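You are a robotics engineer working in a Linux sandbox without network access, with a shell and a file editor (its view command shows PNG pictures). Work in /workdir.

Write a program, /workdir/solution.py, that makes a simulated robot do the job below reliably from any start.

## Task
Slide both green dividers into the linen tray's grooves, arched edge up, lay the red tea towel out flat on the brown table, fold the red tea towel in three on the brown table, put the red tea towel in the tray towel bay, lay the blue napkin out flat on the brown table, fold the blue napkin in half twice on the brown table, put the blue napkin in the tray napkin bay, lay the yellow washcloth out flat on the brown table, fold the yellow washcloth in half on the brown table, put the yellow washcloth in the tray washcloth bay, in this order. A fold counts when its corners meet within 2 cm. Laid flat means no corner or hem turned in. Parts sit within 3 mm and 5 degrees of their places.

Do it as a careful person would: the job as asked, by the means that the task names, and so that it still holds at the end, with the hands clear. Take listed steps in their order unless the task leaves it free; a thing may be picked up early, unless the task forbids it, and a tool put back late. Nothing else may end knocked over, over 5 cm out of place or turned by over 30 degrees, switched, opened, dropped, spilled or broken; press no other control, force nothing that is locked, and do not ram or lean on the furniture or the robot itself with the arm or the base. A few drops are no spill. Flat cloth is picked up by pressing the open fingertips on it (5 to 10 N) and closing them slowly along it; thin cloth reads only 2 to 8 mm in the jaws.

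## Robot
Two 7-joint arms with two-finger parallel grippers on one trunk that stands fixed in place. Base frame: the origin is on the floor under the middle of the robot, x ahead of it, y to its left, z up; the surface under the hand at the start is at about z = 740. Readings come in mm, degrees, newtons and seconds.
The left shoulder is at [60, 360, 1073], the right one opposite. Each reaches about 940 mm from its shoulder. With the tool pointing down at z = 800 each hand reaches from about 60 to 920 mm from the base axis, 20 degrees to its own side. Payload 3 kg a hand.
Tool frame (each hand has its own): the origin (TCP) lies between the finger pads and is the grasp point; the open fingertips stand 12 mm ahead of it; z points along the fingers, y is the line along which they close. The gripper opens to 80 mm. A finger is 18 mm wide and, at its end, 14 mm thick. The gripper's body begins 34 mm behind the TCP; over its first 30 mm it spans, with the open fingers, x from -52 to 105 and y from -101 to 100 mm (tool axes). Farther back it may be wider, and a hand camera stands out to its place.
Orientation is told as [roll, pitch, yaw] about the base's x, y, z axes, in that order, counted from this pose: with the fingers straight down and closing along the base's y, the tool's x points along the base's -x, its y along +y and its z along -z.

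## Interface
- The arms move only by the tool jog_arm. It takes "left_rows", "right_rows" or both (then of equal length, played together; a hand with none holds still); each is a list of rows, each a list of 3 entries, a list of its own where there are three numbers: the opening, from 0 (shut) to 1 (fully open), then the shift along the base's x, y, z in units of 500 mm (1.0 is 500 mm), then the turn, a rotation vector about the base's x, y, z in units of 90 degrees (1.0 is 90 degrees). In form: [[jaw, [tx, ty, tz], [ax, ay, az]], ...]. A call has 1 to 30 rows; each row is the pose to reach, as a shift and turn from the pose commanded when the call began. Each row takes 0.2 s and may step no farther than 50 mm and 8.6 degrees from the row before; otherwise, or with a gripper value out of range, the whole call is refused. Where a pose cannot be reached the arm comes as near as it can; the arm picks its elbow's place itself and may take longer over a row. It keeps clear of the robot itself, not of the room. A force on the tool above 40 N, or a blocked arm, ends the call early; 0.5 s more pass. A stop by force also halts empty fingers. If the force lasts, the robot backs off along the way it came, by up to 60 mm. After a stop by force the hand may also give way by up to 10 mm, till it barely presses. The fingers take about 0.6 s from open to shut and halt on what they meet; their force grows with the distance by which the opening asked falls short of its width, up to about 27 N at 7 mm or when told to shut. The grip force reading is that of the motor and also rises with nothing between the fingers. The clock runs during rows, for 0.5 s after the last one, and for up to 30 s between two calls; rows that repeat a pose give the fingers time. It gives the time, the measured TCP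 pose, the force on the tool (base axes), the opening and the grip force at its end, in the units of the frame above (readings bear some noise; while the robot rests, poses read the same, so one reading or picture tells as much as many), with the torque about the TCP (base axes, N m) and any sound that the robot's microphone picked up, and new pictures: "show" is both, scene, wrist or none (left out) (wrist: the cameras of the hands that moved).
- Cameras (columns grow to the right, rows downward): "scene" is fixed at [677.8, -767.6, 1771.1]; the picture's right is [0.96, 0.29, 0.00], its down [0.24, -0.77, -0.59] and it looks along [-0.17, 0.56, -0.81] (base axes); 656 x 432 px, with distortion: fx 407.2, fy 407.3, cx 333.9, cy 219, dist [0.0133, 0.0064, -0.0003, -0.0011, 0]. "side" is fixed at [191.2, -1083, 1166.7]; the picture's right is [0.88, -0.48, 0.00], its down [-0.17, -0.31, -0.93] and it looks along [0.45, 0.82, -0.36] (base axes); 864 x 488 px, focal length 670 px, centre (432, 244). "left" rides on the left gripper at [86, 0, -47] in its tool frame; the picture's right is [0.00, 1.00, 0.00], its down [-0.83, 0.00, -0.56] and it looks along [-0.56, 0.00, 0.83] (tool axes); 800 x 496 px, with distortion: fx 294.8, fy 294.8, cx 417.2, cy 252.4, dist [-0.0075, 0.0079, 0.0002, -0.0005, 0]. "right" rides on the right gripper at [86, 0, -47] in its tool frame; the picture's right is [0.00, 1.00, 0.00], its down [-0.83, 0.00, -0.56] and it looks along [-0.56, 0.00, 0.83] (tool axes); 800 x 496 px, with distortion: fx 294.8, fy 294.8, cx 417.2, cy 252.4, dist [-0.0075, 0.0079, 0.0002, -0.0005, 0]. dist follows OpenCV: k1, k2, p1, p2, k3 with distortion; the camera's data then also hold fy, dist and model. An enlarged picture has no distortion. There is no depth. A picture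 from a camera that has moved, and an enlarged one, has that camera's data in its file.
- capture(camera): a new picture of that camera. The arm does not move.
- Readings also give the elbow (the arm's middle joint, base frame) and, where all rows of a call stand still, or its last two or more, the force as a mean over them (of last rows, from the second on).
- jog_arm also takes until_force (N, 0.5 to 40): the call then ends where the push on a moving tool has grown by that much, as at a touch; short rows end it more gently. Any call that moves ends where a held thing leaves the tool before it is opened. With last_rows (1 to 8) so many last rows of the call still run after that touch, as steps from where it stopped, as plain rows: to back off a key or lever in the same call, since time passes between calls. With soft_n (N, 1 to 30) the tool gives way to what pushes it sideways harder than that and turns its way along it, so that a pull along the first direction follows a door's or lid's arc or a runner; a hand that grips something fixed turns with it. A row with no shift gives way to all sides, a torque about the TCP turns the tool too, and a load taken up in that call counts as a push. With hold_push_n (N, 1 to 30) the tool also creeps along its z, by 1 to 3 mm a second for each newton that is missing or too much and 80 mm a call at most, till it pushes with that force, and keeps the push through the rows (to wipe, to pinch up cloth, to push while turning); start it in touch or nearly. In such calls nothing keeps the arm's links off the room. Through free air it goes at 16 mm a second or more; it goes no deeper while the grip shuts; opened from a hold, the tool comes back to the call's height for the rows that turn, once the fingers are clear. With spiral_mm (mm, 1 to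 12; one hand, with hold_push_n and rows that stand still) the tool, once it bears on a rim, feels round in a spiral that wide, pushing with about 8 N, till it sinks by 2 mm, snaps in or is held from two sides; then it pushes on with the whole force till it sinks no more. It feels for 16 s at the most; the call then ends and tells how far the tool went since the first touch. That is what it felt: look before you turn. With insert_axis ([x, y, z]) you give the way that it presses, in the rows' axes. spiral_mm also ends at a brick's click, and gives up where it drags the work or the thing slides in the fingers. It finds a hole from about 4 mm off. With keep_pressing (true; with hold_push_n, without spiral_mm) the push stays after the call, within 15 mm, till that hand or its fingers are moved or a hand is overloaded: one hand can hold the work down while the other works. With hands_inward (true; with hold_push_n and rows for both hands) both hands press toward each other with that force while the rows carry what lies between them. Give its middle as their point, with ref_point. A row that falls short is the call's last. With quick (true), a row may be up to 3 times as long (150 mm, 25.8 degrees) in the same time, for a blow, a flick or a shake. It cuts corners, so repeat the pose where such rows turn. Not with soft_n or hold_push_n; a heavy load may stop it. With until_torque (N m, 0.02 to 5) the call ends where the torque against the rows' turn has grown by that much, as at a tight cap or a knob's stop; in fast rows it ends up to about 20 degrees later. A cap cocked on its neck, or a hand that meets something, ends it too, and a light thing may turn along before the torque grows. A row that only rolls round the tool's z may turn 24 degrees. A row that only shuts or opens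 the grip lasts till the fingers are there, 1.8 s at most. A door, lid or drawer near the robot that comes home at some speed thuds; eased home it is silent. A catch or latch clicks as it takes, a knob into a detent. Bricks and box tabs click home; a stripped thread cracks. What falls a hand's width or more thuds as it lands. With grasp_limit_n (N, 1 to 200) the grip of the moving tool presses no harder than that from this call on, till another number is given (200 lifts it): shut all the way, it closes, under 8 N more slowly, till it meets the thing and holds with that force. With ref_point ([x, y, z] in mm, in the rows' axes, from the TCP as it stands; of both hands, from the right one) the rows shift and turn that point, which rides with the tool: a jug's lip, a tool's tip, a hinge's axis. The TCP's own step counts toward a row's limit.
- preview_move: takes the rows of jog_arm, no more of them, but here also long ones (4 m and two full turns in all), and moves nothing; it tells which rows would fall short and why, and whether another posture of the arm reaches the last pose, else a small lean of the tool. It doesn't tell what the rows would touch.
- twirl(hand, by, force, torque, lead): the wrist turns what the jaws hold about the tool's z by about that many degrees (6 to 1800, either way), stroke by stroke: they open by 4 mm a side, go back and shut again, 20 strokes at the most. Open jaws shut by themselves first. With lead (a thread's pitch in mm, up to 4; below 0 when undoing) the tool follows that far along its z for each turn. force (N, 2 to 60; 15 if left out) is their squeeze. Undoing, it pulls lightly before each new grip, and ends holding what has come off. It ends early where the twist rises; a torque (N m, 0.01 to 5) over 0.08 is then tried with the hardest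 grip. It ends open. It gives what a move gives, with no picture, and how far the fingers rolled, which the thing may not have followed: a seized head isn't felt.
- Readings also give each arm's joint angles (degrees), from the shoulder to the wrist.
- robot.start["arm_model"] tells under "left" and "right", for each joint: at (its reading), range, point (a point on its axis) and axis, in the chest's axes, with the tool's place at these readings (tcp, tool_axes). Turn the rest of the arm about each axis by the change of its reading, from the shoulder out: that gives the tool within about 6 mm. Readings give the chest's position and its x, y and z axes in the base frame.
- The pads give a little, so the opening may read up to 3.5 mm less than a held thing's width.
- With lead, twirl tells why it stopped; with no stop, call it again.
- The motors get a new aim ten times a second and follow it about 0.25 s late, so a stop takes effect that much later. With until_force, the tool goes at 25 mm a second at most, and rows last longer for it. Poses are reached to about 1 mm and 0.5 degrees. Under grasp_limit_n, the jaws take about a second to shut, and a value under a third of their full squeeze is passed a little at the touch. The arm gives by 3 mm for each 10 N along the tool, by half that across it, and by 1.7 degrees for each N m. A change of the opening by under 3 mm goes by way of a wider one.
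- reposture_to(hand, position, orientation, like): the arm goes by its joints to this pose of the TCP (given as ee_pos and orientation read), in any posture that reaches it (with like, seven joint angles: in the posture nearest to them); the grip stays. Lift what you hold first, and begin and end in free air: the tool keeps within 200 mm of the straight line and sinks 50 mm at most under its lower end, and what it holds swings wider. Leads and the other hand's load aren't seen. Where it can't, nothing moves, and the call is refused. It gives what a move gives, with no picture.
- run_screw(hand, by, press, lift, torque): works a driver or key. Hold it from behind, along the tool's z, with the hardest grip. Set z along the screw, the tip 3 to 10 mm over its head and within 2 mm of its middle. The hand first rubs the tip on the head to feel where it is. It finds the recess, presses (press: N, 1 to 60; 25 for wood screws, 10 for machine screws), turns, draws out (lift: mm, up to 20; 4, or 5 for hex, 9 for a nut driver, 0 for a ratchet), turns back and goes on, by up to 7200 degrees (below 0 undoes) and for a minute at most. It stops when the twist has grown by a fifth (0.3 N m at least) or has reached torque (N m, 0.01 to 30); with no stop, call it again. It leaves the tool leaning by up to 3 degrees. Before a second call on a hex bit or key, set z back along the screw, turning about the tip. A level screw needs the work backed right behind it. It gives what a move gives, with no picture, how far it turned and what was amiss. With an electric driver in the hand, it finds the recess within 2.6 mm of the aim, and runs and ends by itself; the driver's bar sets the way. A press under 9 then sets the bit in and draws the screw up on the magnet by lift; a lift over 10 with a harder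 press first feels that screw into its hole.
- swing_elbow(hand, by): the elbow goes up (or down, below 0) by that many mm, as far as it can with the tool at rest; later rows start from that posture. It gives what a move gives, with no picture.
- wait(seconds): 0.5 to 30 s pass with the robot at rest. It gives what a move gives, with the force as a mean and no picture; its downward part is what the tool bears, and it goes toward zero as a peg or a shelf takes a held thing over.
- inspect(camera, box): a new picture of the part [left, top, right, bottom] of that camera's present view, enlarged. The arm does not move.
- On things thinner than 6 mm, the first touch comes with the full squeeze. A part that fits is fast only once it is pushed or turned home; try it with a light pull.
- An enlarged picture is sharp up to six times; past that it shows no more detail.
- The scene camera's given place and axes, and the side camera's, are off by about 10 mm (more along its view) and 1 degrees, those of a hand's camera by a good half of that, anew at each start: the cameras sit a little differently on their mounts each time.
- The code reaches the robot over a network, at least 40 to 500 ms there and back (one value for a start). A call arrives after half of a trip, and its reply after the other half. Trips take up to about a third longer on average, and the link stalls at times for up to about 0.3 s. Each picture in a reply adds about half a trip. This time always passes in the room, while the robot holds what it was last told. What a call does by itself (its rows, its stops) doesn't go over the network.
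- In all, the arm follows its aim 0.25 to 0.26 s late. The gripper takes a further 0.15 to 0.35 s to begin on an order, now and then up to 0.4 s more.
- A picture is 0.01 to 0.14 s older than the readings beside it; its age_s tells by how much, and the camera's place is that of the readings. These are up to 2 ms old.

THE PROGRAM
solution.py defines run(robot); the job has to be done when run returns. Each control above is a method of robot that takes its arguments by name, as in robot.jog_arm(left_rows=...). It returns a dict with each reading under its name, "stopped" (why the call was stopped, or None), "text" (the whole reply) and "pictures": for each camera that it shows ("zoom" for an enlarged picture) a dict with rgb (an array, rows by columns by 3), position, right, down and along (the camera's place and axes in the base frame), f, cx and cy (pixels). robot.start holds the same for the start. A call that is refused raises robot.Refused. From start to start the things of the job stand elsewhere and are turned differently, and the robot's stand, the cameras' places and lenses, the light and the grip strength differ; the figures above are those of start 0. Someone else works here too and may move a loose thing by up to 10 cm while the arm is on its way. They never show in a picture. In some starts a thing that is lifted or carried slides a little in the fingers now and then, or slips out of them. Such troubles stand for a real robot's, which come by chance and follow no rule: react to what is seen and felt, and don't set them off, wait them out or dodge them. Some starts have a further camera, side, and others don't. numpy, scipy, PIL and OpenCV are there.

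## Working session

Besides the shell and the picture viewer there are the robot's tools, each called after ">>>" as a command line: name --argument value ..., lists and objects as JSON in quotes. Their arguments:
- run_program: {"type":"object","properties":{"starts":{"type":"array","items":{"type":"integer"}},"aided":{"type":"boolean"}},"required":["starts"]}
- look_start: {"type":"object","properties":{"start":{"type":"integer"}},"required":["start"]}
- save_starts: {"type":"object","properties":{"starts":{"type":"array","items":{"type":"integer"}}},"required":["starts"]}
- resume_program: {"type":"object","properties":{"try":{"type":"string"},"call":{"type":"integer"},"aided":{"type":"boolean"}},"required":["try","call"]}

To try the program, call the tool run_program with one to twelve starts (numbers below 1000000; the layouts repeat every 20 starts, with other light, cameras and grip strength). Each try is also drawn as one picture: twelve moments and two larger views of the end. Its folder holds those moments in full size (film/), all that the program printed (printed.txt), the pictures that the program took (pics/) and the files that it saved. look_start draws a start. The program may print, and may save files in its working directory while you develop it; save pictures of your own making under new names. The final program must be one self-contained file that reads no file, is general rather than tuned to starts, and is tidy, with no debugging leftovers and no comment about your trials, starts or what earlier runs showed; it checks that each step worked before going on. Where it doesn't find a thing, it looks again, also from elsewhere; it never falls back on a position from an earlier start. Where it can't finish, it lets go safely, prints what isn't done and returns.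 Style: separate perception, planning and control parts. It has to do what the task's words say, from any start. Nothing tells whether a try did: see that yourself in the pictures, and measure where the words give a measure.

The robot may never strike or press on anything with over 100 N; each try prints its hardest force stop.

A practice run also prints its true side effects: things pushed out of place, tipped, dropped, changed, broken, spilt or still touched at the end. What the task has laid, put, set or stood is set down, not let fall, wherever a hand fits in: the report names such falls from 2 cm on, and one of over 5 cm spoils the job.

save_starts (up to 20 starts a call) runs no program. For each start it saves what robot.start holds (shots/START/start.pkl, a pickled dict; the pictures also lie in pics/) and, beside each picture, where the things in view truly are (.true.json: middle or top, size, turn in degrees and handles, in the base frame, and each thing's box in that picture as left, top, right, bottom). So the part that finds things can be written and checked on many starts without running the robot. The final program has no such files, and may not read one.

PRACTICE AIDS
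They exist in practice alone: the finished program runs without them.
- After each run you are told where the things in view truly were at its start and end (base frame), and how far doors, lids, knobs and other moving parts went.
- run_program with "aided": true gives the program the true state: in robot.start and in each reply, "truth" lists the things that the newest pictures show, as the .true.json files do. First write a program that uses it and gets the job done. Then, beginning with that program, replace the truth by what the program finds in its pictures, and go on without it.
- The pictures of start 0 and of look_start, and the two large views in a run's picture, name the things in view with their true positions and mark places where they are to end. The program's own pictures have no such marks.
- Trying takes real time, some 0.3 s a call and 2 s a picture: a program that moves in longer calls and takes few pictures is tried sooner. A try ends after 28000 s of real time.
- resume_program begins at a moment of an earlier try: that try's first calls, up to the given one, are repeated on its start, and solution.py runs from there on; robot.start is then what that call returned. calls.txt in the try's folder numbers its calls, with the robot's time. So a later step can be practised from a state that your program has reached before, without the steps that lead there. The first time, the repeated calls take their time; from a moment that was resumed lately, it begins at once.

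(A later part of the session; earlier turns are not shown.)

>>> run_program --starts '[1,2,4,8,12,13]' --aided true

```text
start 1: the program ran to its end; ended at 27 s after 15 calls; force stops 0; side effects: none; picture: runs/003_start1/film.png
truly, at the start (base frame, mm): tray divider middle [652.0, -155.0, 771.0], turned 9.0 degrees; tray divider middle [699.0, -147.0, 771.0], turned 9.0 degrees; red tea towel middle [449.0, 341.0, 761.0]; brown table top [655.0, -60.0, 740.0], turned 90.0 degrees; tray towel bay top [434.0, -480.0, 748.0], turned 90.0 degrees; blue napkin middle [675.0, 374.0, 756.0]; tray napkin bay top [625.0, -480.0, 748.0], turned 90.0 degrees; yellow washcloth middle [716.0, 123.0, 758.0]; tray washcloth bay top [817.0, -480.0, 748.0], turned 90.0 degrees; slotted rest middle [675.0, -151.0, 750.0], turned -81.0 degrees; linen tray middle [625.0, -480.0, 762.0], turned 0.0 degrees
truly, at the end (base frame, mm): tray divider middle [652.0, -155.0, 771.0], turned 9.0 degrees; tray divider middle [699.0, -147.0, 771.0], turned 9.0 degrees; red tea towel middle [449.0, 341.0, 761.0]; brown table top [655.0, -60.0, 740.0], turned 90.0 degrees; tray towel bay top [434.0, -480.0, 748.0], turned 90.0 degrees; blue napkin middle [675.0, 374.0, 756.0]; tray napkin bay top [625.0, -480.0, 748.0], turned 90.0 degrees; yellow washcloth middle [716.0, 123.0, 758.0]; tray washcloth bay top [817.0, -480.0, 748.0], turned 90.0 degrees; linen tray middle [625.0, -480.0, 762.0], turned 0.0 degrees; slotted rest middle [675.0, -151.0, 750.0], turned -81.0 degrees
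9 g0.0
[212.1, 356.3, 1361.3] [278.9, -404.6, 1310.3]
[3] cal t=7.3 real=28 stop=None l:[461.8, 182.2, 1016.7] [0.0, 4.8, 40.0] F[-0.9, -0.1, 0.4] w79.8 g0.0 r:[522.9, -364.1, 1017.7] [0.0, 5.1, -39.6] F[0.6, -1.0, 0.5] w79.9 g0.1
[59.8, 346.9, 1400.3] [95.8, -366.4, 1396.7]
[4] cal t=10.8 real=36 stop=None l:[463.3, 315.8, 1015.2] [0.0, 5.2, -40.1] F[-0.3, -0.6, 0.2] w79.8 g0.0 r:[522.5, -496.0, 1014.8] [0.1, 5.0, 39.8] F[0.7, 0.0, 0.1] w79.9 g0.0
[40.6, 374.2, 1398.6] [105.4, -385.4, 1397.0]
[5] cal t=12.9 real=47 stop=None l:[566.4, 216.4, 981.4] [0.3, 33.9, -49.6] F[0.0, 0.5, -0.6] w79.8 g0.0 r:[629.2, -394.4, 984.7] [-0.1, 33.9, 49.9] F[-0.5, -0.1, -1.0] w79.9 g0.0
[233.4, 295.9, 1343.5] [259.7, -333.1, 1333.9]
[6] cal t=14.8 real=57 stop=None l:[640.0, 239.5, 953.5] [-2.7, 48.9, -16.4] F[0.6, 0.2, -0.3] w79.8 g0.0 r:[690.6, -417.2, 957.7] [3.5, 47.3, 21.2] F[-0.6, 0.5, 0.9] w79.9 g0.0
[352.8, 293.0, 1202.7] [384.4, -357.1, 1120.5]
[7]  t=17.5 real=69 stop=None l:[445.3, 70.4, 789.3] [-0.1, 0.1, -0.4] F[0.3, -0.5, -0.4] w79.8 g0.0 r:[573.0, -480.6, 909.1] [-0.2, 33.9, -0.2] F[-0.2, 0.0, 0.2] w79.9 g0.0
[10] touch open t=20.2 real=81 stop=stopped in row 5 (left hand): the force on the tool changed by as much as was asked; the commanded pose now lies on the row's line, as far along as the tool got l:[445.1, 71.3, 752.4] [0.0, 0.1, -0.3] F[-0.4, -0.4, 0.5] w79.8 g0.0 r:[573.1, -480.5, 909.0] [-0.2, 33.9, -0.2] F[0.7, 0.7, 0.4] w79.9 g0.1
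[11] push t=21.7 real=85 stop=None l:[445.7, 70.4, 752.3] [0.0, 0.0, -0.4] F[-3.3, 0.8, 9.5] w79.7 g0.0 r:[573.0, -480.5, 909.1] [-0.2, 33.9, -0.2] F[0.2, 0.5, -1.0] w79.9 g0.1
[12]  t=23.3 real=88 stop=None l:[444.8, 71.5, 760.2] [0.0, 0.0, 0.0] F[-0.3, 0.4, 0.4] w0.0 g20.7 r:[573.1, -480.5, 909.0] [-0.2, 33.9, -0.2] F[0.4, 0.0, 0.4] w79.9 g0.1
[13] touch shut t=24.5 real=93 stop=stopped in row 2 (left hand): the force on the tool changed by as much as was asked; the commanded pose now lies on the row's line, as far along as the tool got l:[444.6, 71.3, 752.3] [0.0, 0.0, 0.0] F[-0.5, 0.2, 2.8] w0.0 g20.6 r:[573.0, -480.5, 909.1] [-0.2, 33.9, -0.2] F[0.6, 0.6, 0.1] w79.9 g0.1
[14] push t=26.1 real=97 stop=None l:[444.7, 71.3, 752.3] [0.0, 0.0, 0.0] F[-1.0, 1.6, 5.6] w0.0 g20.0 r:[573.0, -480.5, 909.1] [-0.2, 33.9, -0.2] F[0.4, 0.5, 0.0] w79.9 g0.1
[15]  t=27.2 real=99 stop=None l:[444.3, 70.5, 850.0] [-0.1, -0.1, 0.0] F[-0.8, -0.5, -0.1] w0.0 g20.2 r:[573.2, -480.6, 908.9] [-0.2, 33.9, -0.2] F[0.0, 0.4, -0.4] w79.9 g0.1

start 2: the program ran to its end; ended at 28 s after 15 calls; force stops 0; side effects: none; picture: runs/003_start2/film.png
truly, at the start (base frame, mm): tray divider middle [682.0, -152.0, 771.0], turned 24.0 degrees; tray divider middle [726.0, -133.0, 771.0], turned 24.0 degrees; red tea towel middle [449.0, 341.0, 761.0]; brown table top [655.0, -60.0, 740.0], turned 90.0 degrees; tray towel bay top [434.0, -480.0, 748.0], turned 90.0 degrees; blue napkin middle [675.0, 374.0, 756.0]; tray napkin bay top [625.0, -480.0, 748.0], turned 90.0 degrees; yellow washcloth middle [716.0, 123.0, 758.0]; tray washcloth bay top [817.0, -480.0, 748.0], turned 90.0 degrees; slotted rest middle [704.0, -142.0, 750.0], turned -66.0 degrees; linen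 tray middle [625.0, -480.0, 762.0], turned 0.0 degrees
truly, at the end (base frame, mm): tray divider middle [682.0, -152.0, 771.0], turned 24.0 degrees; tray divider middle [726.0, -133.0, 771.0], turned 24.0 degrees; red tea towel middle [449.0, 341.0, 761.0]; brown table top [655.0, -60.0, 740.0], turned 90.0 degrees; tray towel bay top [434.0, -480.0, 748.0], turned 90.0 degrees; blue napkin middle [675.0, 374.0, 756.0]; tray napkin bay top [625.0, -480.0, 748.0], turned 90.0 degrees; yellow washcloth middle [716.0, 123.0, 758.0]; tray washcloth bay top [817.0, -480.0, 748.0], turned 90.0 degrees; linen tray middle [625.0, -480.0, 762.0], turned 0.0 degrees; slotted rest middle [704.0, -142.0, 750.0], turned -66.0 degrees
[210.5, 356.7, 1363.7] [274.5, -403.4, 1314.4]
[3] cal t=7.3 real=29 stop=None l:[462.8, 184.8, 1014.1] [-0.1, 5.2, 40.0] F[0.6, 0.2, 0.3] w80.0 g0.0 r:[521.5, -364.1, 1016.0] [0.1, 5.1, -39.7] F[-0.5, 0.2, 1.0] w80.1 g0.1
[60.2, 347.5, 1399.3] [92.8, -364.7, 1397.5]
[4] cal t=10.8 real=39 stop=None l:[462.6, 316.8, 1017.1] [-0.2, 4.8, -40.3] F[0.8, -0.4, 0.1] w80.0 g0.0 r:[523.4, -496.3, 1015.1] [0.0, 5.2, 39.7] F[0.0, -0.5, 0.3] w80.1 g0.0
[39.5, 376.9, 1400.1] [108.0, -378.9, 1393.3]
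[5] cal t=12.9 real=49 stop=None l:[568.1, 215.7, 982.2] [0.1, 34.0, -49.9] F[-0.4, 0.1, 0.5] w80.0 g0.1 r:[629.6, -395.5, 983.6] [0.1, 33.8, 50.4] F[0.5, 0.3, -0.7] w80.1 g0.0
[231.0, 289.1, 1340.3] [255.8, -336.7, 1334.5]
[6] cal t=15.0 real=59 stop=None l:[637.7, 239.9, 954.4] [-2.7, 49.2, -16.2] F[-0.3, 0.2, 0.8] w80.0 g0.0 r:[689.7, -417.6, 957.8] [3.5, 47.4, 20.6] F[-0.7, 0.3, 1.7] w80.1 g0.1
[349.2, 290.0, 1202.2] [385.8, -357.1, 1111.9]
[7]  t=17.9 real=71 stop=None l:[447.8, 69.3, 788.5] [-0.1, 0.1, -0.2] F[0.2, 0.6, 0.0] w80.0 g0.0 r:[570.8, -480.6, 909.7] [-0.3, 34.3, -0.3] F[0.9, -0.6, 0.3] w80.1 g0.0
[10] touch open t=20.7 real=84 stop=stopped in row 5 (left hand): the force on the tool changed by as much as was asked; the commanded pose now lies on the row's line, as far along as the tool got l:[446.9, 69.9, 752.6] [0.0, 0.1, -0.2] F[-0.3, 0.3, 0.7] w80.0 g0.1 r:[570.9, -480.5, 909.6] [-0.3, 34.3, -0.3] F[0.6, -0.3, 1.3] w80.1 g0.0
[11] push t=22.3 real=88 stop=None l:[446.9, 69.0, 752.2] [0.0, 0.0, -0.2] F[-0.1, -0.1, 4.9] w79.9 g0.2 r:[570.8, -480.6, 909.7] [-0.3, 34.3, -0.3] F[0.5, 0.3, 1.0] w80.1 g0.1
[12]  t=23.9 real=92 stop=None l:[447.2, 69.6, 759.5] [0.0, 0.0, -0.2] F[-1.2, -0.3, -0.2] w0.0 g32.1 r:[570.8, -480.5, 909.6] [-0.3, 34.3, -0.3] F[-0.1, -0.7, -0.5] w80.1 g0.0
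[13] touch shut t=25.2 real=96 stop=stopped in row 2 (left hand): the force on the tool changed by as much as was asked; the commanded pose now lies on the row's line, as far along as the tool got l:[446.4, 68.9, 752.4] [0.0, 0.0, -0.3] F[0.5, -0.6, -0.1] w0.0 g32.6 r:[570.8, -480.6, 909.7] [-0.3, 34.3, -0.3] F[0.0, -0.8, 0.3] w80.1 g0.1
[14] push t=26.8 real=100 stop=None l:[446.4, 68.9, 752.4] [0.0, 0.0, -0.3] F[-3.0, 1.9, 7.9] w0.0 g32.7 r:[570.7, -480.5, 909.7] [-0.3, 34.3, -0.3] F[-0.2, -0.7, 0.2] w80.1 g0.0
[15]  t=28.0 real=104 stop=None l:[446.0, 68.0, 849.2] [0.0, 0.0, -0.2] F[-0.7, -0.4, -0.7] w0.0 g32.3 r:[571.0, -480.5, 909.5] [-0.3, 34.3, -0.3] F[0.3, 1.1, 0.0] w80.1 g0.0

start 4: the program ran to its end; ended at 34 s after 15 calls; force stops 0; side effects: none; picture: runs/003_start4/film.png
truly, at the start (base frame, mm): tray divider middle [728.0, -74.0, 771.0], turned -1.0 degrees; tray divider middle [776.0, -75.0, 771.0], turned -1.0 degrees; red tea towel middle [399.0, 390.0, 761.0]; brown table top [605.0, -10.0, 740.0], turned 90.0 degrees; tray towel bay top [384.0, -430.0, 748.0], turned 90.0 degrees; blue napkin middle [625.0, 424.0, 756.0]; tray napkin bay top [575.0, -430.0, 748.0], turned 90.0 degrees; yellow washcloth middle [666.0, 172.0, 758.0]; tray washcloth bay top [767.0, -430.0, 748.0], turned 90.0 degrees; linen tray middle [575.0, -430.0, 762.0], turned 0.0 degrees; slotted rest middle [752.0, -75.0, 750.0], turned -91.0 degrees
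truly, at the end (base frame, mm): tray divider middle [728.0, -74.0, 771.0], turned -1.0 degrees; tray divider middle [776.0, -75.0, 771.0], turned -1.0 degrees; red tea towel middle [399.0, 390.0, 761.0]; brown table top [605.0, -10.0, 740.0], turned 90.0 degrees; tray towel bay top [384.0, -430.0, 748.0], turned 90.0 degrees; blue napkin middle [625.0, 424.0, 756.0]; tray napkin bay top [575.0, -430.0, 748.0], turned 90.0 degrees; yellow washcloth middle [666.0, 172.0, 758.0]; tray washcloth bay top [767.0, -430.0, 748.0], turned 90.0 degrees; linen tray middle [575.0, -430.0, 762.0], turned 0.0 degrees; slotted rest middle [752.0, -75.0, 750.0], turned -91.0 degrees
[209.4, 361.1, 1361.0] [276.7, -404.4, 1316.3]
[3] cal t=8.4 real=25 stop=None l:[462.8, 184.7, 1014.3] [0.0, 4.6, 40.0] F[0.3, 0.5, 0.3] w79.9 g0.0 r:[522.6, -363.6, 1014.1] [-0.2, 5.1, -39.8] F[0.5, -0.6, -0.8] w79.7 g0.1
[59.9, 342.9, 1400.8] [93.3, -366.6, 1394.4]
[4] cal t=12.4 real=36 stop=None l:[463.3, 315.3, 1016.2] [-0.1, 5.2, -39.8] F[0.9, -0.3, 0.0] w79.9 g0.0 r:[521.7, -496.8, 1018.2] [0.1, 5.1, 39.8] F[-0.9, -0.5, 0.1] w79.7 g0.0
[40.2, 369.3, 1399.3] [102.9, -381.1, 1396.4]
[5] cal t=15.1 real=45 stop=None l:[568.2, 214.8, 982.4] [-0.1, 34.1, -50.1] F[0.2, -0.2, 0.4] w79.9 g0.0 r:[630.0, -395.7, 980.4] [-0.3, 33.8, 50.0] F[-0.8, -0.3, 0.0] w79.7 g0.0
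[235.5, 294.9, 1340.0] [257.7, -328.2, 1331.7]
[6] cal t=17.5 real=56 stop=None l:[637.7, 240.4, 955.4] [-2.5, 48.9, -16.3] F[-1.5, -0.1, 0.3] w79.9 g0.0 r:[689.1, -417.6, 956.7] [3.5, 47.4, 20.2] F[-0.3, -0.3, 0.3] w79.7 g0.1
[348.9, 295.4, 1206.2] [384.9, -358.2, 1113.5]
[7]  t=21.2 real=71 stop=None l:[396.6, 119.6, 785.4] [-0.2, 0.1, -0.2] F[1.0, -0.1, 0.2] w79.9 g0.0 r:[522.2, -431.3, 911.2] [0.2, 34.0, 0.2] F[-0.5, 1.0, 0.7] w79.7 g0.1
[10] touch open t=25.1 real=82 stop=stopped in row 5 (left hand): the force on the tool changed by as much as was asked; the commanded pose now lies on the row's line, as far along as the tool got l:[395.6, 119.1, 752.6] [0.0, 0.1, -0.2] F[-1.7, -0.6, 1.5] w79.9 g0.1 r:[522.0, -431.4, 911.3] [0.2, 34.0, 0.2] F[0.4, -0.1, -0.1] w79.7 g0.0
[11] push t=27.0 real=85 stop=None l:[395.9, 119.1, 752.6] [0.0, 0.0, -0.2] F[-4.1, 2.1, 15.0] w79.8 g0.0 r:[522.0, -431.4, 911.3] [0.2, 34.0, 0.2] F[0.4, 0.6, 0.0] w79.7 g0.2
[12]  t=28.8 real=91 stop=None l:[395.5, 120.0, 759.6] [0.1, 0.0, -0.1] F[-0.8, -0.1, 0.3] w0.1 g25.9 r:[522.1, -431.4, 911.2] [0.2, 34.0, 0.2] F[0.4, -0.3, -0.4] w79.7 g0.2
[13] touch shut t=30.4 real=95 stop=stopped in row 2 (left hand): the force on the tool changed by as much as was asked; the commanded pose now lies on the row's line, as far along as the tool got l:[395.4, 120.0, 752.3] [0.1, 0.0, -0.1] F[0.0, 0.9, 0.5] w0.1 g26.1 r:[522.1, -431.4, 911.3] [0.2, 34.0, 0.2] F[-0.3, 0.0, -0.5] w79.7 g0.1
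[14] push t=32.2 real=100 stop=None l:[395.4, 120.0, 752.3] [0.0, 0.0, -0.1] F[-3.0, 1.6, 8.3] w0.1 g26.4 r:[522.0, -431.4, 911.3] [0.2, 34.0, 0.2] F[0.1, -0.6, -0.1] w79.7 g0.1
[15]  t=33.6 real=106 stop=None l:[395.5, 120.2, 849.1] [0.1, 0.0, -0.1] F[-0.1, 0.0, -0.3] w0.1 g25.7 r:[522.3, -431.4, 911.0] [0.2, 34.1, 0.2] F[0.2, 0.2, -0.6] w79.7 g0.0

start 8: the program ran to its end; ended at 27 s after 15 calls; force stops 0; side effects: none; picture: runs/003_start8/film.png
truly, at the start (base frame, mm): tray divider middle [615.0, -160.0, 771.0], turned 20.0 degrees; tray divider middle [661.0, -144.0, 771.0], turned 20.0 degrees; red tea towel middle [449.0, 340.0, 761.0]; brown table top [655.0, -60.0, 740.0], turned 90.0 degrees; tray towel bay top [434.0, -480.0, 748.0], turned 90.0 degrees; blue napkin middle [675.0, 374.0, 756.0]; tray napkin bay top [625.0, -480.0, 748.0], turned 90.0 degrees; yellow washcloth middle [716.0, 122.0, 758.0]; tray washcloth bay top [817.0, -480.0, 748.0], turned 90.0 degrees; slotted rest middle [638.0, -152.0, 750.0], turned -70.0 degrees; linen tray middle [625.0, -480.0, 762.0], turned 0.0 degrees
truly, at the end (base frame, mm): tray divider middle [615.0, -160.0, 771.0], turned 20.0 degrees; tray divider middle [661.0, -144.0, 771.0], turned 20.0 degrees; red tea towel middle [449.0, 340.0, 761.0]; brown table top [655.0, -60.0, 740.0], turned 90.0 degrees; tray towel bay top [434.0, -480.0, 748.0], turned 90.0 degrees; blue napkin middle [675.0, 374.0, 756.0]; tray napkin bay top [625.0, -480.0, 748.0], turned 90.0 degrees; yellow washcloth middle [716.0, 122.0, 758.0]; tray washcloth bay top [817.0, -480.0, 748.0], turned 90.0 degrees; linen tray middle [625.0, -480.0, 762.0], turned 0.0 degrees; slotted rest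 middle [638.0, -152.0, 750.0], turned -70.0 degrees
-0.1] w79.8 g0.1
[208.8, 359.5, 1363.8] [274.9, -410.2, 1315.0]
[3] cal t=6.9 real=21 stop=None l:[460.3, 184.0, 1018.0] [-0.1, 5.1, 39.9] F[-0.3, -0.2, -0.1] w80.0 g0.0 r:[522.5, -365.6, 1016.2] [0.0, 4.8, -40.0] F[-0.2, 0.5, 0.6] w79.8 g0.1
[57.6, 347.6, 1397.3] [93.7, -364.4, 1398.2]
[4] cal t=10.3 real=32 stop=None l:[462.4, 314.9, 1016.7] [0.0, 5.1, -40.1] F[-0.1, 0.2, 0.6] w80.0 g0.0 r:[521.0, -491.6, 1013.5] [-0.1, 5.1, 39.9] F[0.0, 0.2, 0.6] w79.8 g0.1
[37.4, 371.1, 1399.4] [102.7, -379.8, 1395.0]
[5] cal t=12.3 real=39 stop=None l:[571.4, 213.2, 982.3] [0.1, 33.8, -49.8] F[-0.5, -0.5, 0.4] w80.0 g0.0 r:[628.2, -395.5, 982.1] [0.2, 33.8, 49.9] F[0.1, -0.3, 0.6] w79.8 g0.0
[236.1, 294.0, 1336.8] [256.1, -335.8, 1332.1]
[6] cal t=14.6 real=49 stop=None l:[638.2, 242.2, 952.4] [-3.0, 49.2, -16.5] F[-0.4, 0.4, 0.2] w80.0 g0.0 r:[690.4, -417.8, 958.0] [3.5, 47.2, 21.2] F[0.0, 0.3, 0.1] w79.8 g0.1
[351.4, 293.2, 1202.0] [382.1, -355.9, 1130.2]
[7]  t=17.3 real=61 stop=None l:[444.6, 71.1, 786.2] [0.1, 0.3, -0.1] F[-0.4, 0.9, -0.4] w80.0 g0.0 r:[571.9, -480.5, 913.4] [0.0, 33.9, 0.0] F[0.8, 0.1, -0.3] w79.8 g0.1
[10] touch open t=19.9 real=71 stop=stopped in row 5 (left hand): the force on the tool changed by as much as was asked; the commanded pose now lies on the row's line, as far along as the tool got l:[445.1, 70.0, 752.7] [0.0, 0.3, -0.1] F[0.2, 0.1, 0.1] w80.0 g0.1 r:[572.0, -480.4, 913.4] [0.0, 33.9, 0.0] F[0.1, 0.6, -0.1] w79.8 g0.1
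[11] push t=21.4 real=74 stop=None l:[445.5, 69.4, 752.4] [0.0, 0.1, -0.2] F[-0.8, 0.1, 7.9] w79.9 g0.0 r:[571.8, -480.5, 913.5] [0.0, 33.9, 0.0] F[0.0, 0.1, 0.0] w79.8 g0.0
[12]  t=23.0 real=78 stop=None l:[445.6, 71.1, 759.1] [0.0, 0.0, -0.1] F[0.7, 0.3, 0.5] w0.0 g29.3 r:[572.0, -480.4, 913.4] [0.0, 33.9, 0.0] F[0.1, -0.2, -0.1] w79.8 g0.0
[13] touch shut t=24.2 real=82 stop=stopped in row 2 (left hand): the force on the tool changed by as much as was asked; the commanded pose now lies on the row's line, as far along as the tool got l:[446.5, 69.9, 752.3] [0.0, 0.0, -0.2] F[-0.3, 0.8, -0.2] w0.0 g28.7 r:[572.0, -480.5, 913.5] [0.0, 33.9, 0.0] F[-0.1, 0.3, -0.2] w79.8 g0.1
[14] push t=25.8 real=85 stop=None l:[446.5, 69.9, 752.3] [0.0, 0.0, -0.2] F[-2.0, 1.9, 8.0] w0.0 g29.0 r:[571.8, -480.5, 913.5] [0.0, 33.9, 0.0] F[-0.4, -0.3, 0.4] w79.8 g0.1
[15]  t=26.9 real=88 stop=None l:[445.3, 71.4, 847.3] [0.0, 0.0, -0.1] F[-0.8, 0.1, -0.1] w0.0 g28.9 r:[572.2, -480.5, 913.2] [0.0, 33.9, 0.0] F[-0.9, -0.1, 0.0] w79.8 g0.1

start 12: the program ran to its end; ended at 30 s after 15 calls; force stops 1, the hardest at 40 N; side effects: none; picture: runs/003_start12/film.png
truly, at the start (base frame, mm): tray divider middle [650.0, -158.0, 771.0], turned -1.0 degrees; tray divider middle [698.0, -159.0, 771.0], turned -1.0 degrees; red tea towel middle [449.0, 341.0, 761.0]; brown table top [655.0, -60.0, 740.0], turned 90.0 degrees; tray towel bay top [434.0, -480.0, 748.0], turned 90.0 degrees; blue napkin middle [675.0, 374.0, 756.0]; tray napkin bay top [625.0, -480.0, 748.0], turned 90.0 degrees; yellow washcloth middle [716.0, 123.0, 758.0]; tray washcloth bay top [817.0, -480.0, 748.0], turned 90.0 degrees; slotted rest middle [674.0, -158.0, 750.0], turned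 -91.0 degrees; linen tray middle [625.0, -480.0, 762.0], turned 0.0 degrees
truly, at the end (base frame, mm): tray divider middle [650.0, -158.0, 771.0], turned -1.0 degrees; tray divider middle [698.0, -159.0, 771.0], turned -1.0 degrees; red tea towel middle [449.0, 341.0, 761.0]; brown table top [655.0, -60.0, 740.0], turned 90.0 degrees; tray towel bay top [434.0, -480.0, 748.0], turned 90.0 degrees; blue napkin middle [675.0, 374.0, 756.0]; tray napkin bay top [625.0, -480.0, 748.0], turned 90.0 degrees; yellow washcloth middle [716.0, 123.0, 758.0]; tray washcloth bay top [817.0, -480.0, 748.0], turned 90.0 degrees; linen tray middle [625.0, -480.0, 762.0], turned 0.0 degrees; slotted rest middle [674.0, -158.0, 750.0], turned -91.0 degrees
5] w80.3 g0.1
[210.6, 356.4, 1361.7] [273.9, -410.8, 1313.2]
[3] cal t=7.5 real=24 stop=None l:[463.6, 183.1, 1016.7] [-0.3, 4.9, 39.9] F[-0.4, 0.3, -0.8] w80.0 g0.0 r:[521.1, -366.7, 1017.2] [0.1, 5.1, -39.7] F[0.1, -0.3, -0.2] w80.3 g0.0
[61.9, 346.7, 1399.4] [95.2, -361.9, 1399.9]
[4] cal t=11.0 real=35 stop=None l:[462.5, 315.9, 1014.2] [0.1, 5.0, -40.2] F[0.6, -0.4, -0.9] w80.0 g0.1 r:[523.6, -494.1, 1014.8] [-0.1, 4.9, 39.8] F[0.3, 0.4, 1.0] w80.3 g0.0
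[42.0, 377.3, 1395.7] [105.0, -380.0, 1396.0]
[5] cal t=13.3 real=43 stop=None l:[569.5, 216.0, 983.4] [0.1, 34.0, -49.8] F[0.3, 0.5, 0.4] w80.0 g0.1 r:[628.7, -396.9, 983.1] [0.2, 34.2, 50.0] F[-1.2, 0.4, -0.9] w80.3 g0.0
[232.7, 294.9, 1341.9] [257.3, -336.2, 1329.5]
[6] cal t=15.8 real=55 stop=None l:[638.5, 239.8, 954.6] [-2.6, 49.0, -16.5] F[0.9, 0.3, -0.4] w80.0 g0.2 r:[687.8, -417.8, 955.6] [3.4, 47.6, 20.5] F[-0.4, -0.6, -1.6] w80.3 g0.0
[349.3, 288.8, 1203.7] [380.7, -351.7, 1133.6]
[7]  t=18.8 real=66 stop=None l:[441.7, 71.1, 788.8] [-0.5, 0.2, 0.0] F[0.5, 0.5, 0.4] w80.0 g0.1 r:[574.2, -478.0, 911.7] [-0.2, 34.3, 0.0] F[0.8, -0.5, 0.7] w80.3 g0.0
[10] touch open t=22.0 real=76 stop=stopped in row 5 (left hand): the force on the tool passed its limit at 40 N (the readings are from after the stop); the commanded pose is now the measured one l:[444.3, 70.4, 752.9] [-0.4, 0.2, 0.0] F[0.3, 0.2, 1.0] w80.0 g0.4 r:[574.2, -478.2, 911.5] [-0.2, 34.3, 0.0] F[0.2, -0.6, 0.5] w80.3 g0.0
[11] push t=23.7 real=80 stop=None l:[444.2, 70.3, 752.5] [0.0, 0.0, 0.1] F[-0.5, 0.5, 6.6] w80.0 g0.1 r:[574.0, -478.1, 911.7] [-0.2, 34.3, 0.0] F[0.5, 0.3, 0.3] w80.3 g0.0
[12]  t=25.4 real=83 stop=None l:[444.4, 71.2, 759.4] [-0.4, 0.3, 0.2] F[-0.3, -0.8, 0.1] w0.0 g28.0 r:[574.1, -478.1, 911.6] [-0.2, 34.3, 0.0] F[0.6, -0.8, 0.8] w80.3 g0.0
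[13] touch shut t=26.7 real=87 stop=stopped in row 2 (left hand): the force on the tool changed by as much as was asked; the commanded pose now lies on the row's line, as far along as the tool got l:[444.5, 70.9, 752.7] [-0.3, 0.3, 0.2] F[0.4, -0.4, 0.1] w0.0 g27.8 r:[574.1, -478.1, 911.6] [-0.2, 34.3, -0.1] F[-0.4, 0.8, 0.4] w80.3 g0.2
[14] push t=28.4 real=91 stop=None l:[444.5, 70.9, 752.6] [-0.3, 0.2, 0.2] F[-1.8, 1.5, 7.5] w0.0 g27.9 r:[574.0, -478.1, 911.7] [-0.2, 34.3, 0.0] F[0.3, 0.3, 0.0] w80.3 g0.1
[15]  t=29.7 real=96 stop=None l:[444.5, 69.2, 847.2] [-0.4, 0.3, 0.1] F[0.2, 0.6, -0.3] w0.0 g28.3 r:[574.2, -478.1, 911.5] [-0.1, 34.3, 0.0] F[0.9, -0.3, -0.9] w80.3 g0.0

start 13: the program ran to its end; ended at 28 s after 15 calls; force stops 1, the hardest at 40 N; side effects: none; picture: runs/003_start13/film.png
truly, at the start (base frame, mm): tray divider middle [690.0, -80.0, 771.0], turned -11.0 degrees; tray divider middle [737.0, -89.0, 771.0], turned -11.0 degrees; red tea towel middle [399.0, 391.0, 761.0]; brown table top [605.0, -10.0, 740.0], turned 90.0 degrees; tray towel bay top [384.0, -430.0, 748.0], turned 90.0 degrees; blue napkin middle [625.0, 424.0, 756.0]; tray napkin bay top [575.0, -430.0, 748.0], turned 90.0 degrees; yellow washcloth middle [666.0, 173.0, 758.0]; tray washcloth bay top [767.0, -430.0, 748.0], turned 90.0 degrees; slotted rest middle [713.0, -85.0, 750.0], turned -101.0 degrees; linen tray middle [575.0, -430.0, 762.0], turned 0.0 degrees
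truly, at the end (base frame, mm): tray divider middle [690.0, -80.0, 771.0], turned -11.0 degrees; tray divider middle [737.0, -89.0, 771.0], turned -11.0 degrees; red tea towel middle [399.0, 391.0, 761.0]; brown table top [605.0, -10.0, 740.0], turned 90.0 degrees; tray towel bay top [384.0, -430.0, 748.0], turned 90.0 degrees; blue napkin middle [625.0, 424.0, 756.0]; tray napkin bay top [575.0, -430.0, 748.0], turned 90.0 degrees; yellow washcloth middle [666.0, 173.0, 758.0]; tray washcloth bay top [767.0, -430.0, 748.0], turned 90.0 degrees; linen tray middle [575.0, -430.0, 762.0], turned 0.0 degrees; slotted rest middle [713.0, -85.0, 750.0], turned -101.0 degrees
14.1, 358.6, 1363.5] [275.5, -406.4, 1312.0]
[3] cal t=7.1 real=22 stop=None l:[463.8, 184.7, 1014.6] [0.1, 5.3, 40.2] F[0.2, 0.3, -0.2] w79.8 g0.0 r:[522.9, -365.6, 1013.1] [0.0, 4.9, -40.3] F[1.2, 0.2, -0.2] w79.9 g0.0
[63.9, 343.5, 1402.1] [98.1, -365.6, 1397.2]
[4] cal t=10.6 real=33 stop=None l:[461.2, 315.1, 1016.9] [-0.1, 4.9, -40.0] F[0.7, 0.6, 0.6] w79.8 g0.1 r:[523.0, -495.3, 1020.3] [0.2, 5.1, 40.1] F[0.8, 0.8, 0.1] w79.9 g0.0
[37.5, 373.6, 1398.8] [105.1, -384.5, 1396.9]
[5] cal t=12.7 real=41 stop=None l:[568.6, 217.0, 982.5] [-0.1, 34.0, -50.0] F[0.7, -0.4, -0.5] w79.8 g0.0 r:[626.7, -394.1, 982.3] [-0.1, 34.0, 50.0] F[-0.6, -0.9, 0.1] w79.9 g0.1
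[235.1, 295.6, 1340.8] [257.7, -334.0, 1338.0]
[6] cal t=14.6 real=50 stop=None l:[639.8, 239.1, 955.9] [-2.6, 48.9, -16.4] F[-0.3, -0.5, 0.6] w79.8 g0.1 r:[691.5, -419.2, 956.1] [3.0, 46.8, 21.0] F[0.5, -1.0, 0.1] w79.9 g0.0
[354.3, 292.5, 1202.9] [380.3, -353.3, 1135.4]
[7]  t=17.6 real=64 stop=None l:[397.9, 120.4, 786.9] [-0.1, 0.3, -0.1] F[0.7, -0.2, -0.2] w79.8 g0.1 r:[521.6, -426.7, 909.5] [-0.1, 34.2, 0.0] F[-0.3, -0.3, -0.7] w79.9 g0.1
[10] touch open t=20.3 real=73 stop=stopped in row 5 (left hand): the force on the tool passed its limit at 40 N (the readings are from after the stop); the commanded pose is now the measured one l:[394.9, 121.6, 752.4] [0.0, 0.3, -0.1] F[-0.2, -0.2, 1.2] w79.8 g0.0 r:[521.7, -426.8, 909.5] [-0.1, 34.2, 0.0] F[-0.1, 0.3, 0.4] w79.9 g0.2
[11] push t=21.9 real=78 stop=None l:[395.3, 120.7, 752.2] [0.0, 0.1, -0.1] F[-3.1, 2.4, 8.6] w79.7 g0.1 r:[521.4, -426.7, 909.6] [-0.1, 34.2, 0.0] F[-0.1, 0.6, 0.0] w79.9 g0.0
[12]  t=23.4 real=81 stop=None l:[394.4, 121.0, 758.5] [0.0, 0.0, -0.1] F[-0.2, -0.9, 0.4] w0.2 g31.3 r:[521.6, -426.6, 909.5] [-0.1, 34.2, 0.0] F[0.2, -1.2, -0.5] w79.9 g0.1
[13] touch shut t=24.7 real=85 stop=stopped in row 2 (left hand): the force on the tool changed by as much as was asked; the commanded pose now lies on the row's line, as far along as the tool got l:[394.2, 121.0, 752.3] [0.0, 0.0, -0.1] F[-0.3, -1.0, 0.5] w0.2 g30.7 r:[521.5, -426.8, 909.6] [-0.1, 34.2, 0.0] F[0.5, 0.1, 0.6] w79.9 g0.1
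[14] push t=26.3 real=89 stop=None l:[394.2, 120.9, 752.3] [0.0, 0.0, -0.1] F[-0.3, 4.9, 9.7] w0.2 g30.9 r:[521.4, -426.7, 909.6] [-0.2, 34.2, 0.0] F[0.7, 0.5, 0.4] w79.9 g0.2
[15]  t=27.5 real=92 stop=None l:[395.4, 120.6, 847.9] [0.0, -0.1, -0.1] F[0.6, -0.5, -0.2] w0.2 g31.0 r:[521.7, -426.8, 909.4] [-0.1, 34.2, 0.0] F[-0.2, 0.3, -0.2] w79.9 g0.0
```

```bash
cd /workdir; ls runs; cut -c1-260 runs/*_start1/printed.txt; tail -qn1 runs/00[3-8]*/printed.txt | cut -c1-60
```

```text
002_start0
003_start1
003_start12
003_start13
003_start2
003_start4
003_start8
[1] cal t=2.6 real=11 stop=None l:[584.5, 250.2, 1103.1] [0.0, 33.9, -0.2] F[-0.1, 0.3, -0.5] w79.8 g0.1 r:[642.8, -430.2, 1102.1] [0.0, 34.2, -0.1] F[0.2, 0.5, -0.2] w79.9 g0.0
[240.1, 333.9, 1341.4] [297.0, -375.0, 1299.0]
[2] cal t=5.2 real=20 stop=None l:[568.8, 285.8, 982.1] [-0.2, 34.3, 50.2] F[0.0, 0.7, 0.1] w79.8 g0.1 r:[630.6, -465.1, 982.2] [-0.2, 33.7, -50.1] F[0.0, -0.3, -0.1] w79.9 g0.0
[212.1, 356.3, 1361.3] [278.9, -404.6, 1310.3]
[3] cal t=7.3 real=28 stop=None l:[461.8, 182.2, 1016.7] [0.0, 4.8, 40.0] F[-0.9, -0.1, 0.4] w79.8 g0.0 r:[522.9, -364.1, 1017.7] [0.0, 5.1, -39.6] F[0.6, -1.0, 0.5] w79.9 g0.1
[59.8, 346.9, 1400.3] [95.8, -366.4, 1396.7]
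[4] cal t=10.8 real=36 stop=None l:[463.3, 315.8, 1015.2] [0.0, 5.2, -40.1] F[-0.3, -0.6, 0.2] w79.8 g0.0 r:[522.5, -496.0, 1014.8] [0.1, 5.0, 39.8] F[0.7, 0.0, 0.1] w79.9 g0.0
[40.6, 374.2, 1398.6] [105.4, -385.4, 1397.0]
[5] cal t=12.9 real=47 stop=None l:[566.4, 216.4, 981.4] [0.3, 33.9, -49.6] F[0.0, 0.5, -0.6] w79.8 g0.0 r:[629.2, -394.4, 984.7] [-0.1, 33.9, 49.9] F[-0.5, -0.1, -1.0] w79.9 g0.0
[233.4, 295.9, 1343.5] [259.7, -333.1, 1333.9]
[6] cal t=14.8 real=57 stop=None l:[640.0, 239.5, 953.5] [-2.7, 48.9, -16.4] F[0.6, 0.2, -0.3] w79.8 g0.0 r:[690.6, -417.2, 957.7] [3.5, 47.3, 21.2] F[-0.6, 0.5, 0.9] w79.9 g0.0
[352.8, 293.0, 1202.7] [384.4, -357.1, 1120.5]
[7]  t=17.5 real=69 stop=None l:[445.3, 70.4, 789.3] [-0.1, 0.1, -0.4] F[0.3, -0.5, -0.4] w79.8 g0.0 r:[573.0, -480.6, 909.1] [-0.2, 33.9, -0.2] F[-0.2, 0.0, 0.2] w79.9 g0.0
[10] touch open t=20.2 real=81 stop=stopped in row 5 (left hand): the force on the tool changed by as much as was asked; the commanded pose now lies on the row's line, as far along as the tool got l:[445.1, 71.3, 752.4] [0.0, 0.1, -0.3] F[-0.4, -0.4, 0.5] w79.
[11] push t=21.7 real=85 stop=None l:[445.7, 70.4, 752.3] [0.0, 0.0, -0.4] F[-3.3, 0.8, 9.5] w79.7 g0.0 r:[573.0, -480.5, 909.1] [-0.2, 33.9, -0.2] F[0.2, 0.5, -1.0] w79.9 g0.1
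[12]  t=23.3 real=88 stop=None l:[444.8, 71.5, 760.2] [0.0, 0.0, 0.0] F[-0.3, 0.4, 0.4] w0.0 g20.7 r:[573.1, -480.5, 909.0] [-0.2, 33.9, -0.2] F[0.4, 0.0, 0.4] w79.9 g0.1
[13] touch shut t=24.5 real=93 stop=stopped in row 2 (left hand): the force on the tool changed by as much as was asked; the commanded pose now lies on the row's line, as far along as the tool got l:[444.6, 71.3, 752.3] [0.0, 0.0, 0.0] F[-0.5, 0.2, 2.8] w0.0 g
[14] push t=26.1 real=97 stop=None l:[444.7, 71.3, 752.3] [0.0, 0.0, 0.0] F[-1.0, 1.6, 5.6] w0.0 g20.0 r:[573.0, -480.5, 909.1] [-0.2, 33.9, -0.2] F[0.4, 0.5, 0.0] w79.9 g0.1
[15]  t=27.2 real=99 stop=None l:[444.3, 70.5, 850.0] [-0.1, -0.1, 0.0] F[-0.8, -0.5, -0.1] w0.0 g20.2 r:[573.2, -480.6, 908.9] [-0.2, 33.9, -0.2] F[0.0, 0.4, -0.4] w79.9 g0.1
[15]  t=27.2 real=99 stop=None l:[444.3, 70.5, 850.0] [-0.1,
[15]  t=29.7 real=96 stop=None l:[444.5, 69.2, 847.2] [-0.4,
[15]  t=27.5 real=92 stop=None l:[395.4, 120.6, 847.9] [0.0,
[15]  t=28.0 real=104 stop=None l:[446.0, 68.0, 849.2] [0.0,
[15]  t=33.6 real=106 stop=None l:[395.5, 120.2, 849.1] [0.1
[15]  t=26.9 real=88 stop=None l:[445.3, 71.4, 847.3] [0.0, 
```

```bash
cd /workdir; grep -h -i "short\|reach" runs/003_start1/printed.txt | head -3; python3 - <<'E'
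import pickle,cv2,numpy as np
d=pickle.load(open('runs/003_start1/cal.pkl','rb'))
print(d[5]['text'])
print([k for k in d[5]])
ims=[np.hstack([x['pictures'][h]['rgb'][:,:,::-1] for h in ('right','left')]) for x in d[:4]]
im=np.vstack(ims); cv2.imwrite('v/a.png',cv2.resize(im,None,fx=0.7,fy=0.7,interpolation=cv2.INTER_AREA))
import glob
z=sorted(glob.glob('runs/003_start1/pics/*zoom.png')); cv2.imwrite('v/b.png',np.hstack([cv2.imread(f) for f in z]))
E
```

```text
t: 14.8
left_ee_pos: [640.0, 239.5, 953.5]
left_orientation: [-2.7, 48.9, -16.4]
left_contact_force: [0.6, 0.2, -0.3]
left_ft_torque: [0.0, 0.02, 0.03]
left_gripper_width: 79.8
left_finger_force: 0.0
left_joint angles: [13.7, 52.2, -3.0, 56.7, 0.9, 120.1, -4.3]
left_elbow: [352.8, 293.0, 1202.7]
right_ee_pos: [690.6, -417.2, 957.7]
right_orientation: [3.5, 47.3, 21.2]
right_contact_force: [-0.6, 0.5, 0.9]
right_ft_torque: [-0.02, 0.05, 0.02]
right_gripper_width: 79.9
right_finger_force: 0.0
right_joint angles: [3.9, 67.2, -12.3, 30.0, -6.0, 127.9, -27.1]
right_elbow: [384.4, -357.1, 1120.5]
right hand out of reach, approached as far as the arm can: row 5 (row 5: the arm is stretched; short by 10.0 mm and 5.0 degrees)
left joints allow a turn about the tool's z of: [220.0, -140.0]
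right joints allow a turn about the tool's z of: [150.0, -190.0]
chest position: [0.2, 0.0, 1073.0]
chest axes: [[1.0, 0.0, -0.0001], [0.0, 1.0, -0.0001], [0.0001, 0.0001, 1.0]]
['stopped', 'text', 't', 'left_ee_pos', 'left_orientation', 'left_contact_force', 'left_ft_torque', 'left_gripper_width', 'left_finger_force', 'left_joint angles', 'left_elbow', 'right_ee_pos', 'right_orientation', 'right_contact_force', 'right_ft_torque', 'right_gripper_width', 'right_finger_force', 'right_joint angles', 'right_elbow', 'right hand out of reach, approached as far as the arm can', "left joints allow a turn about the tool's z of", "right joints allow a turn about the tool's z of", 'chest position', 'chest axes', 'truth', 'pictures']
```

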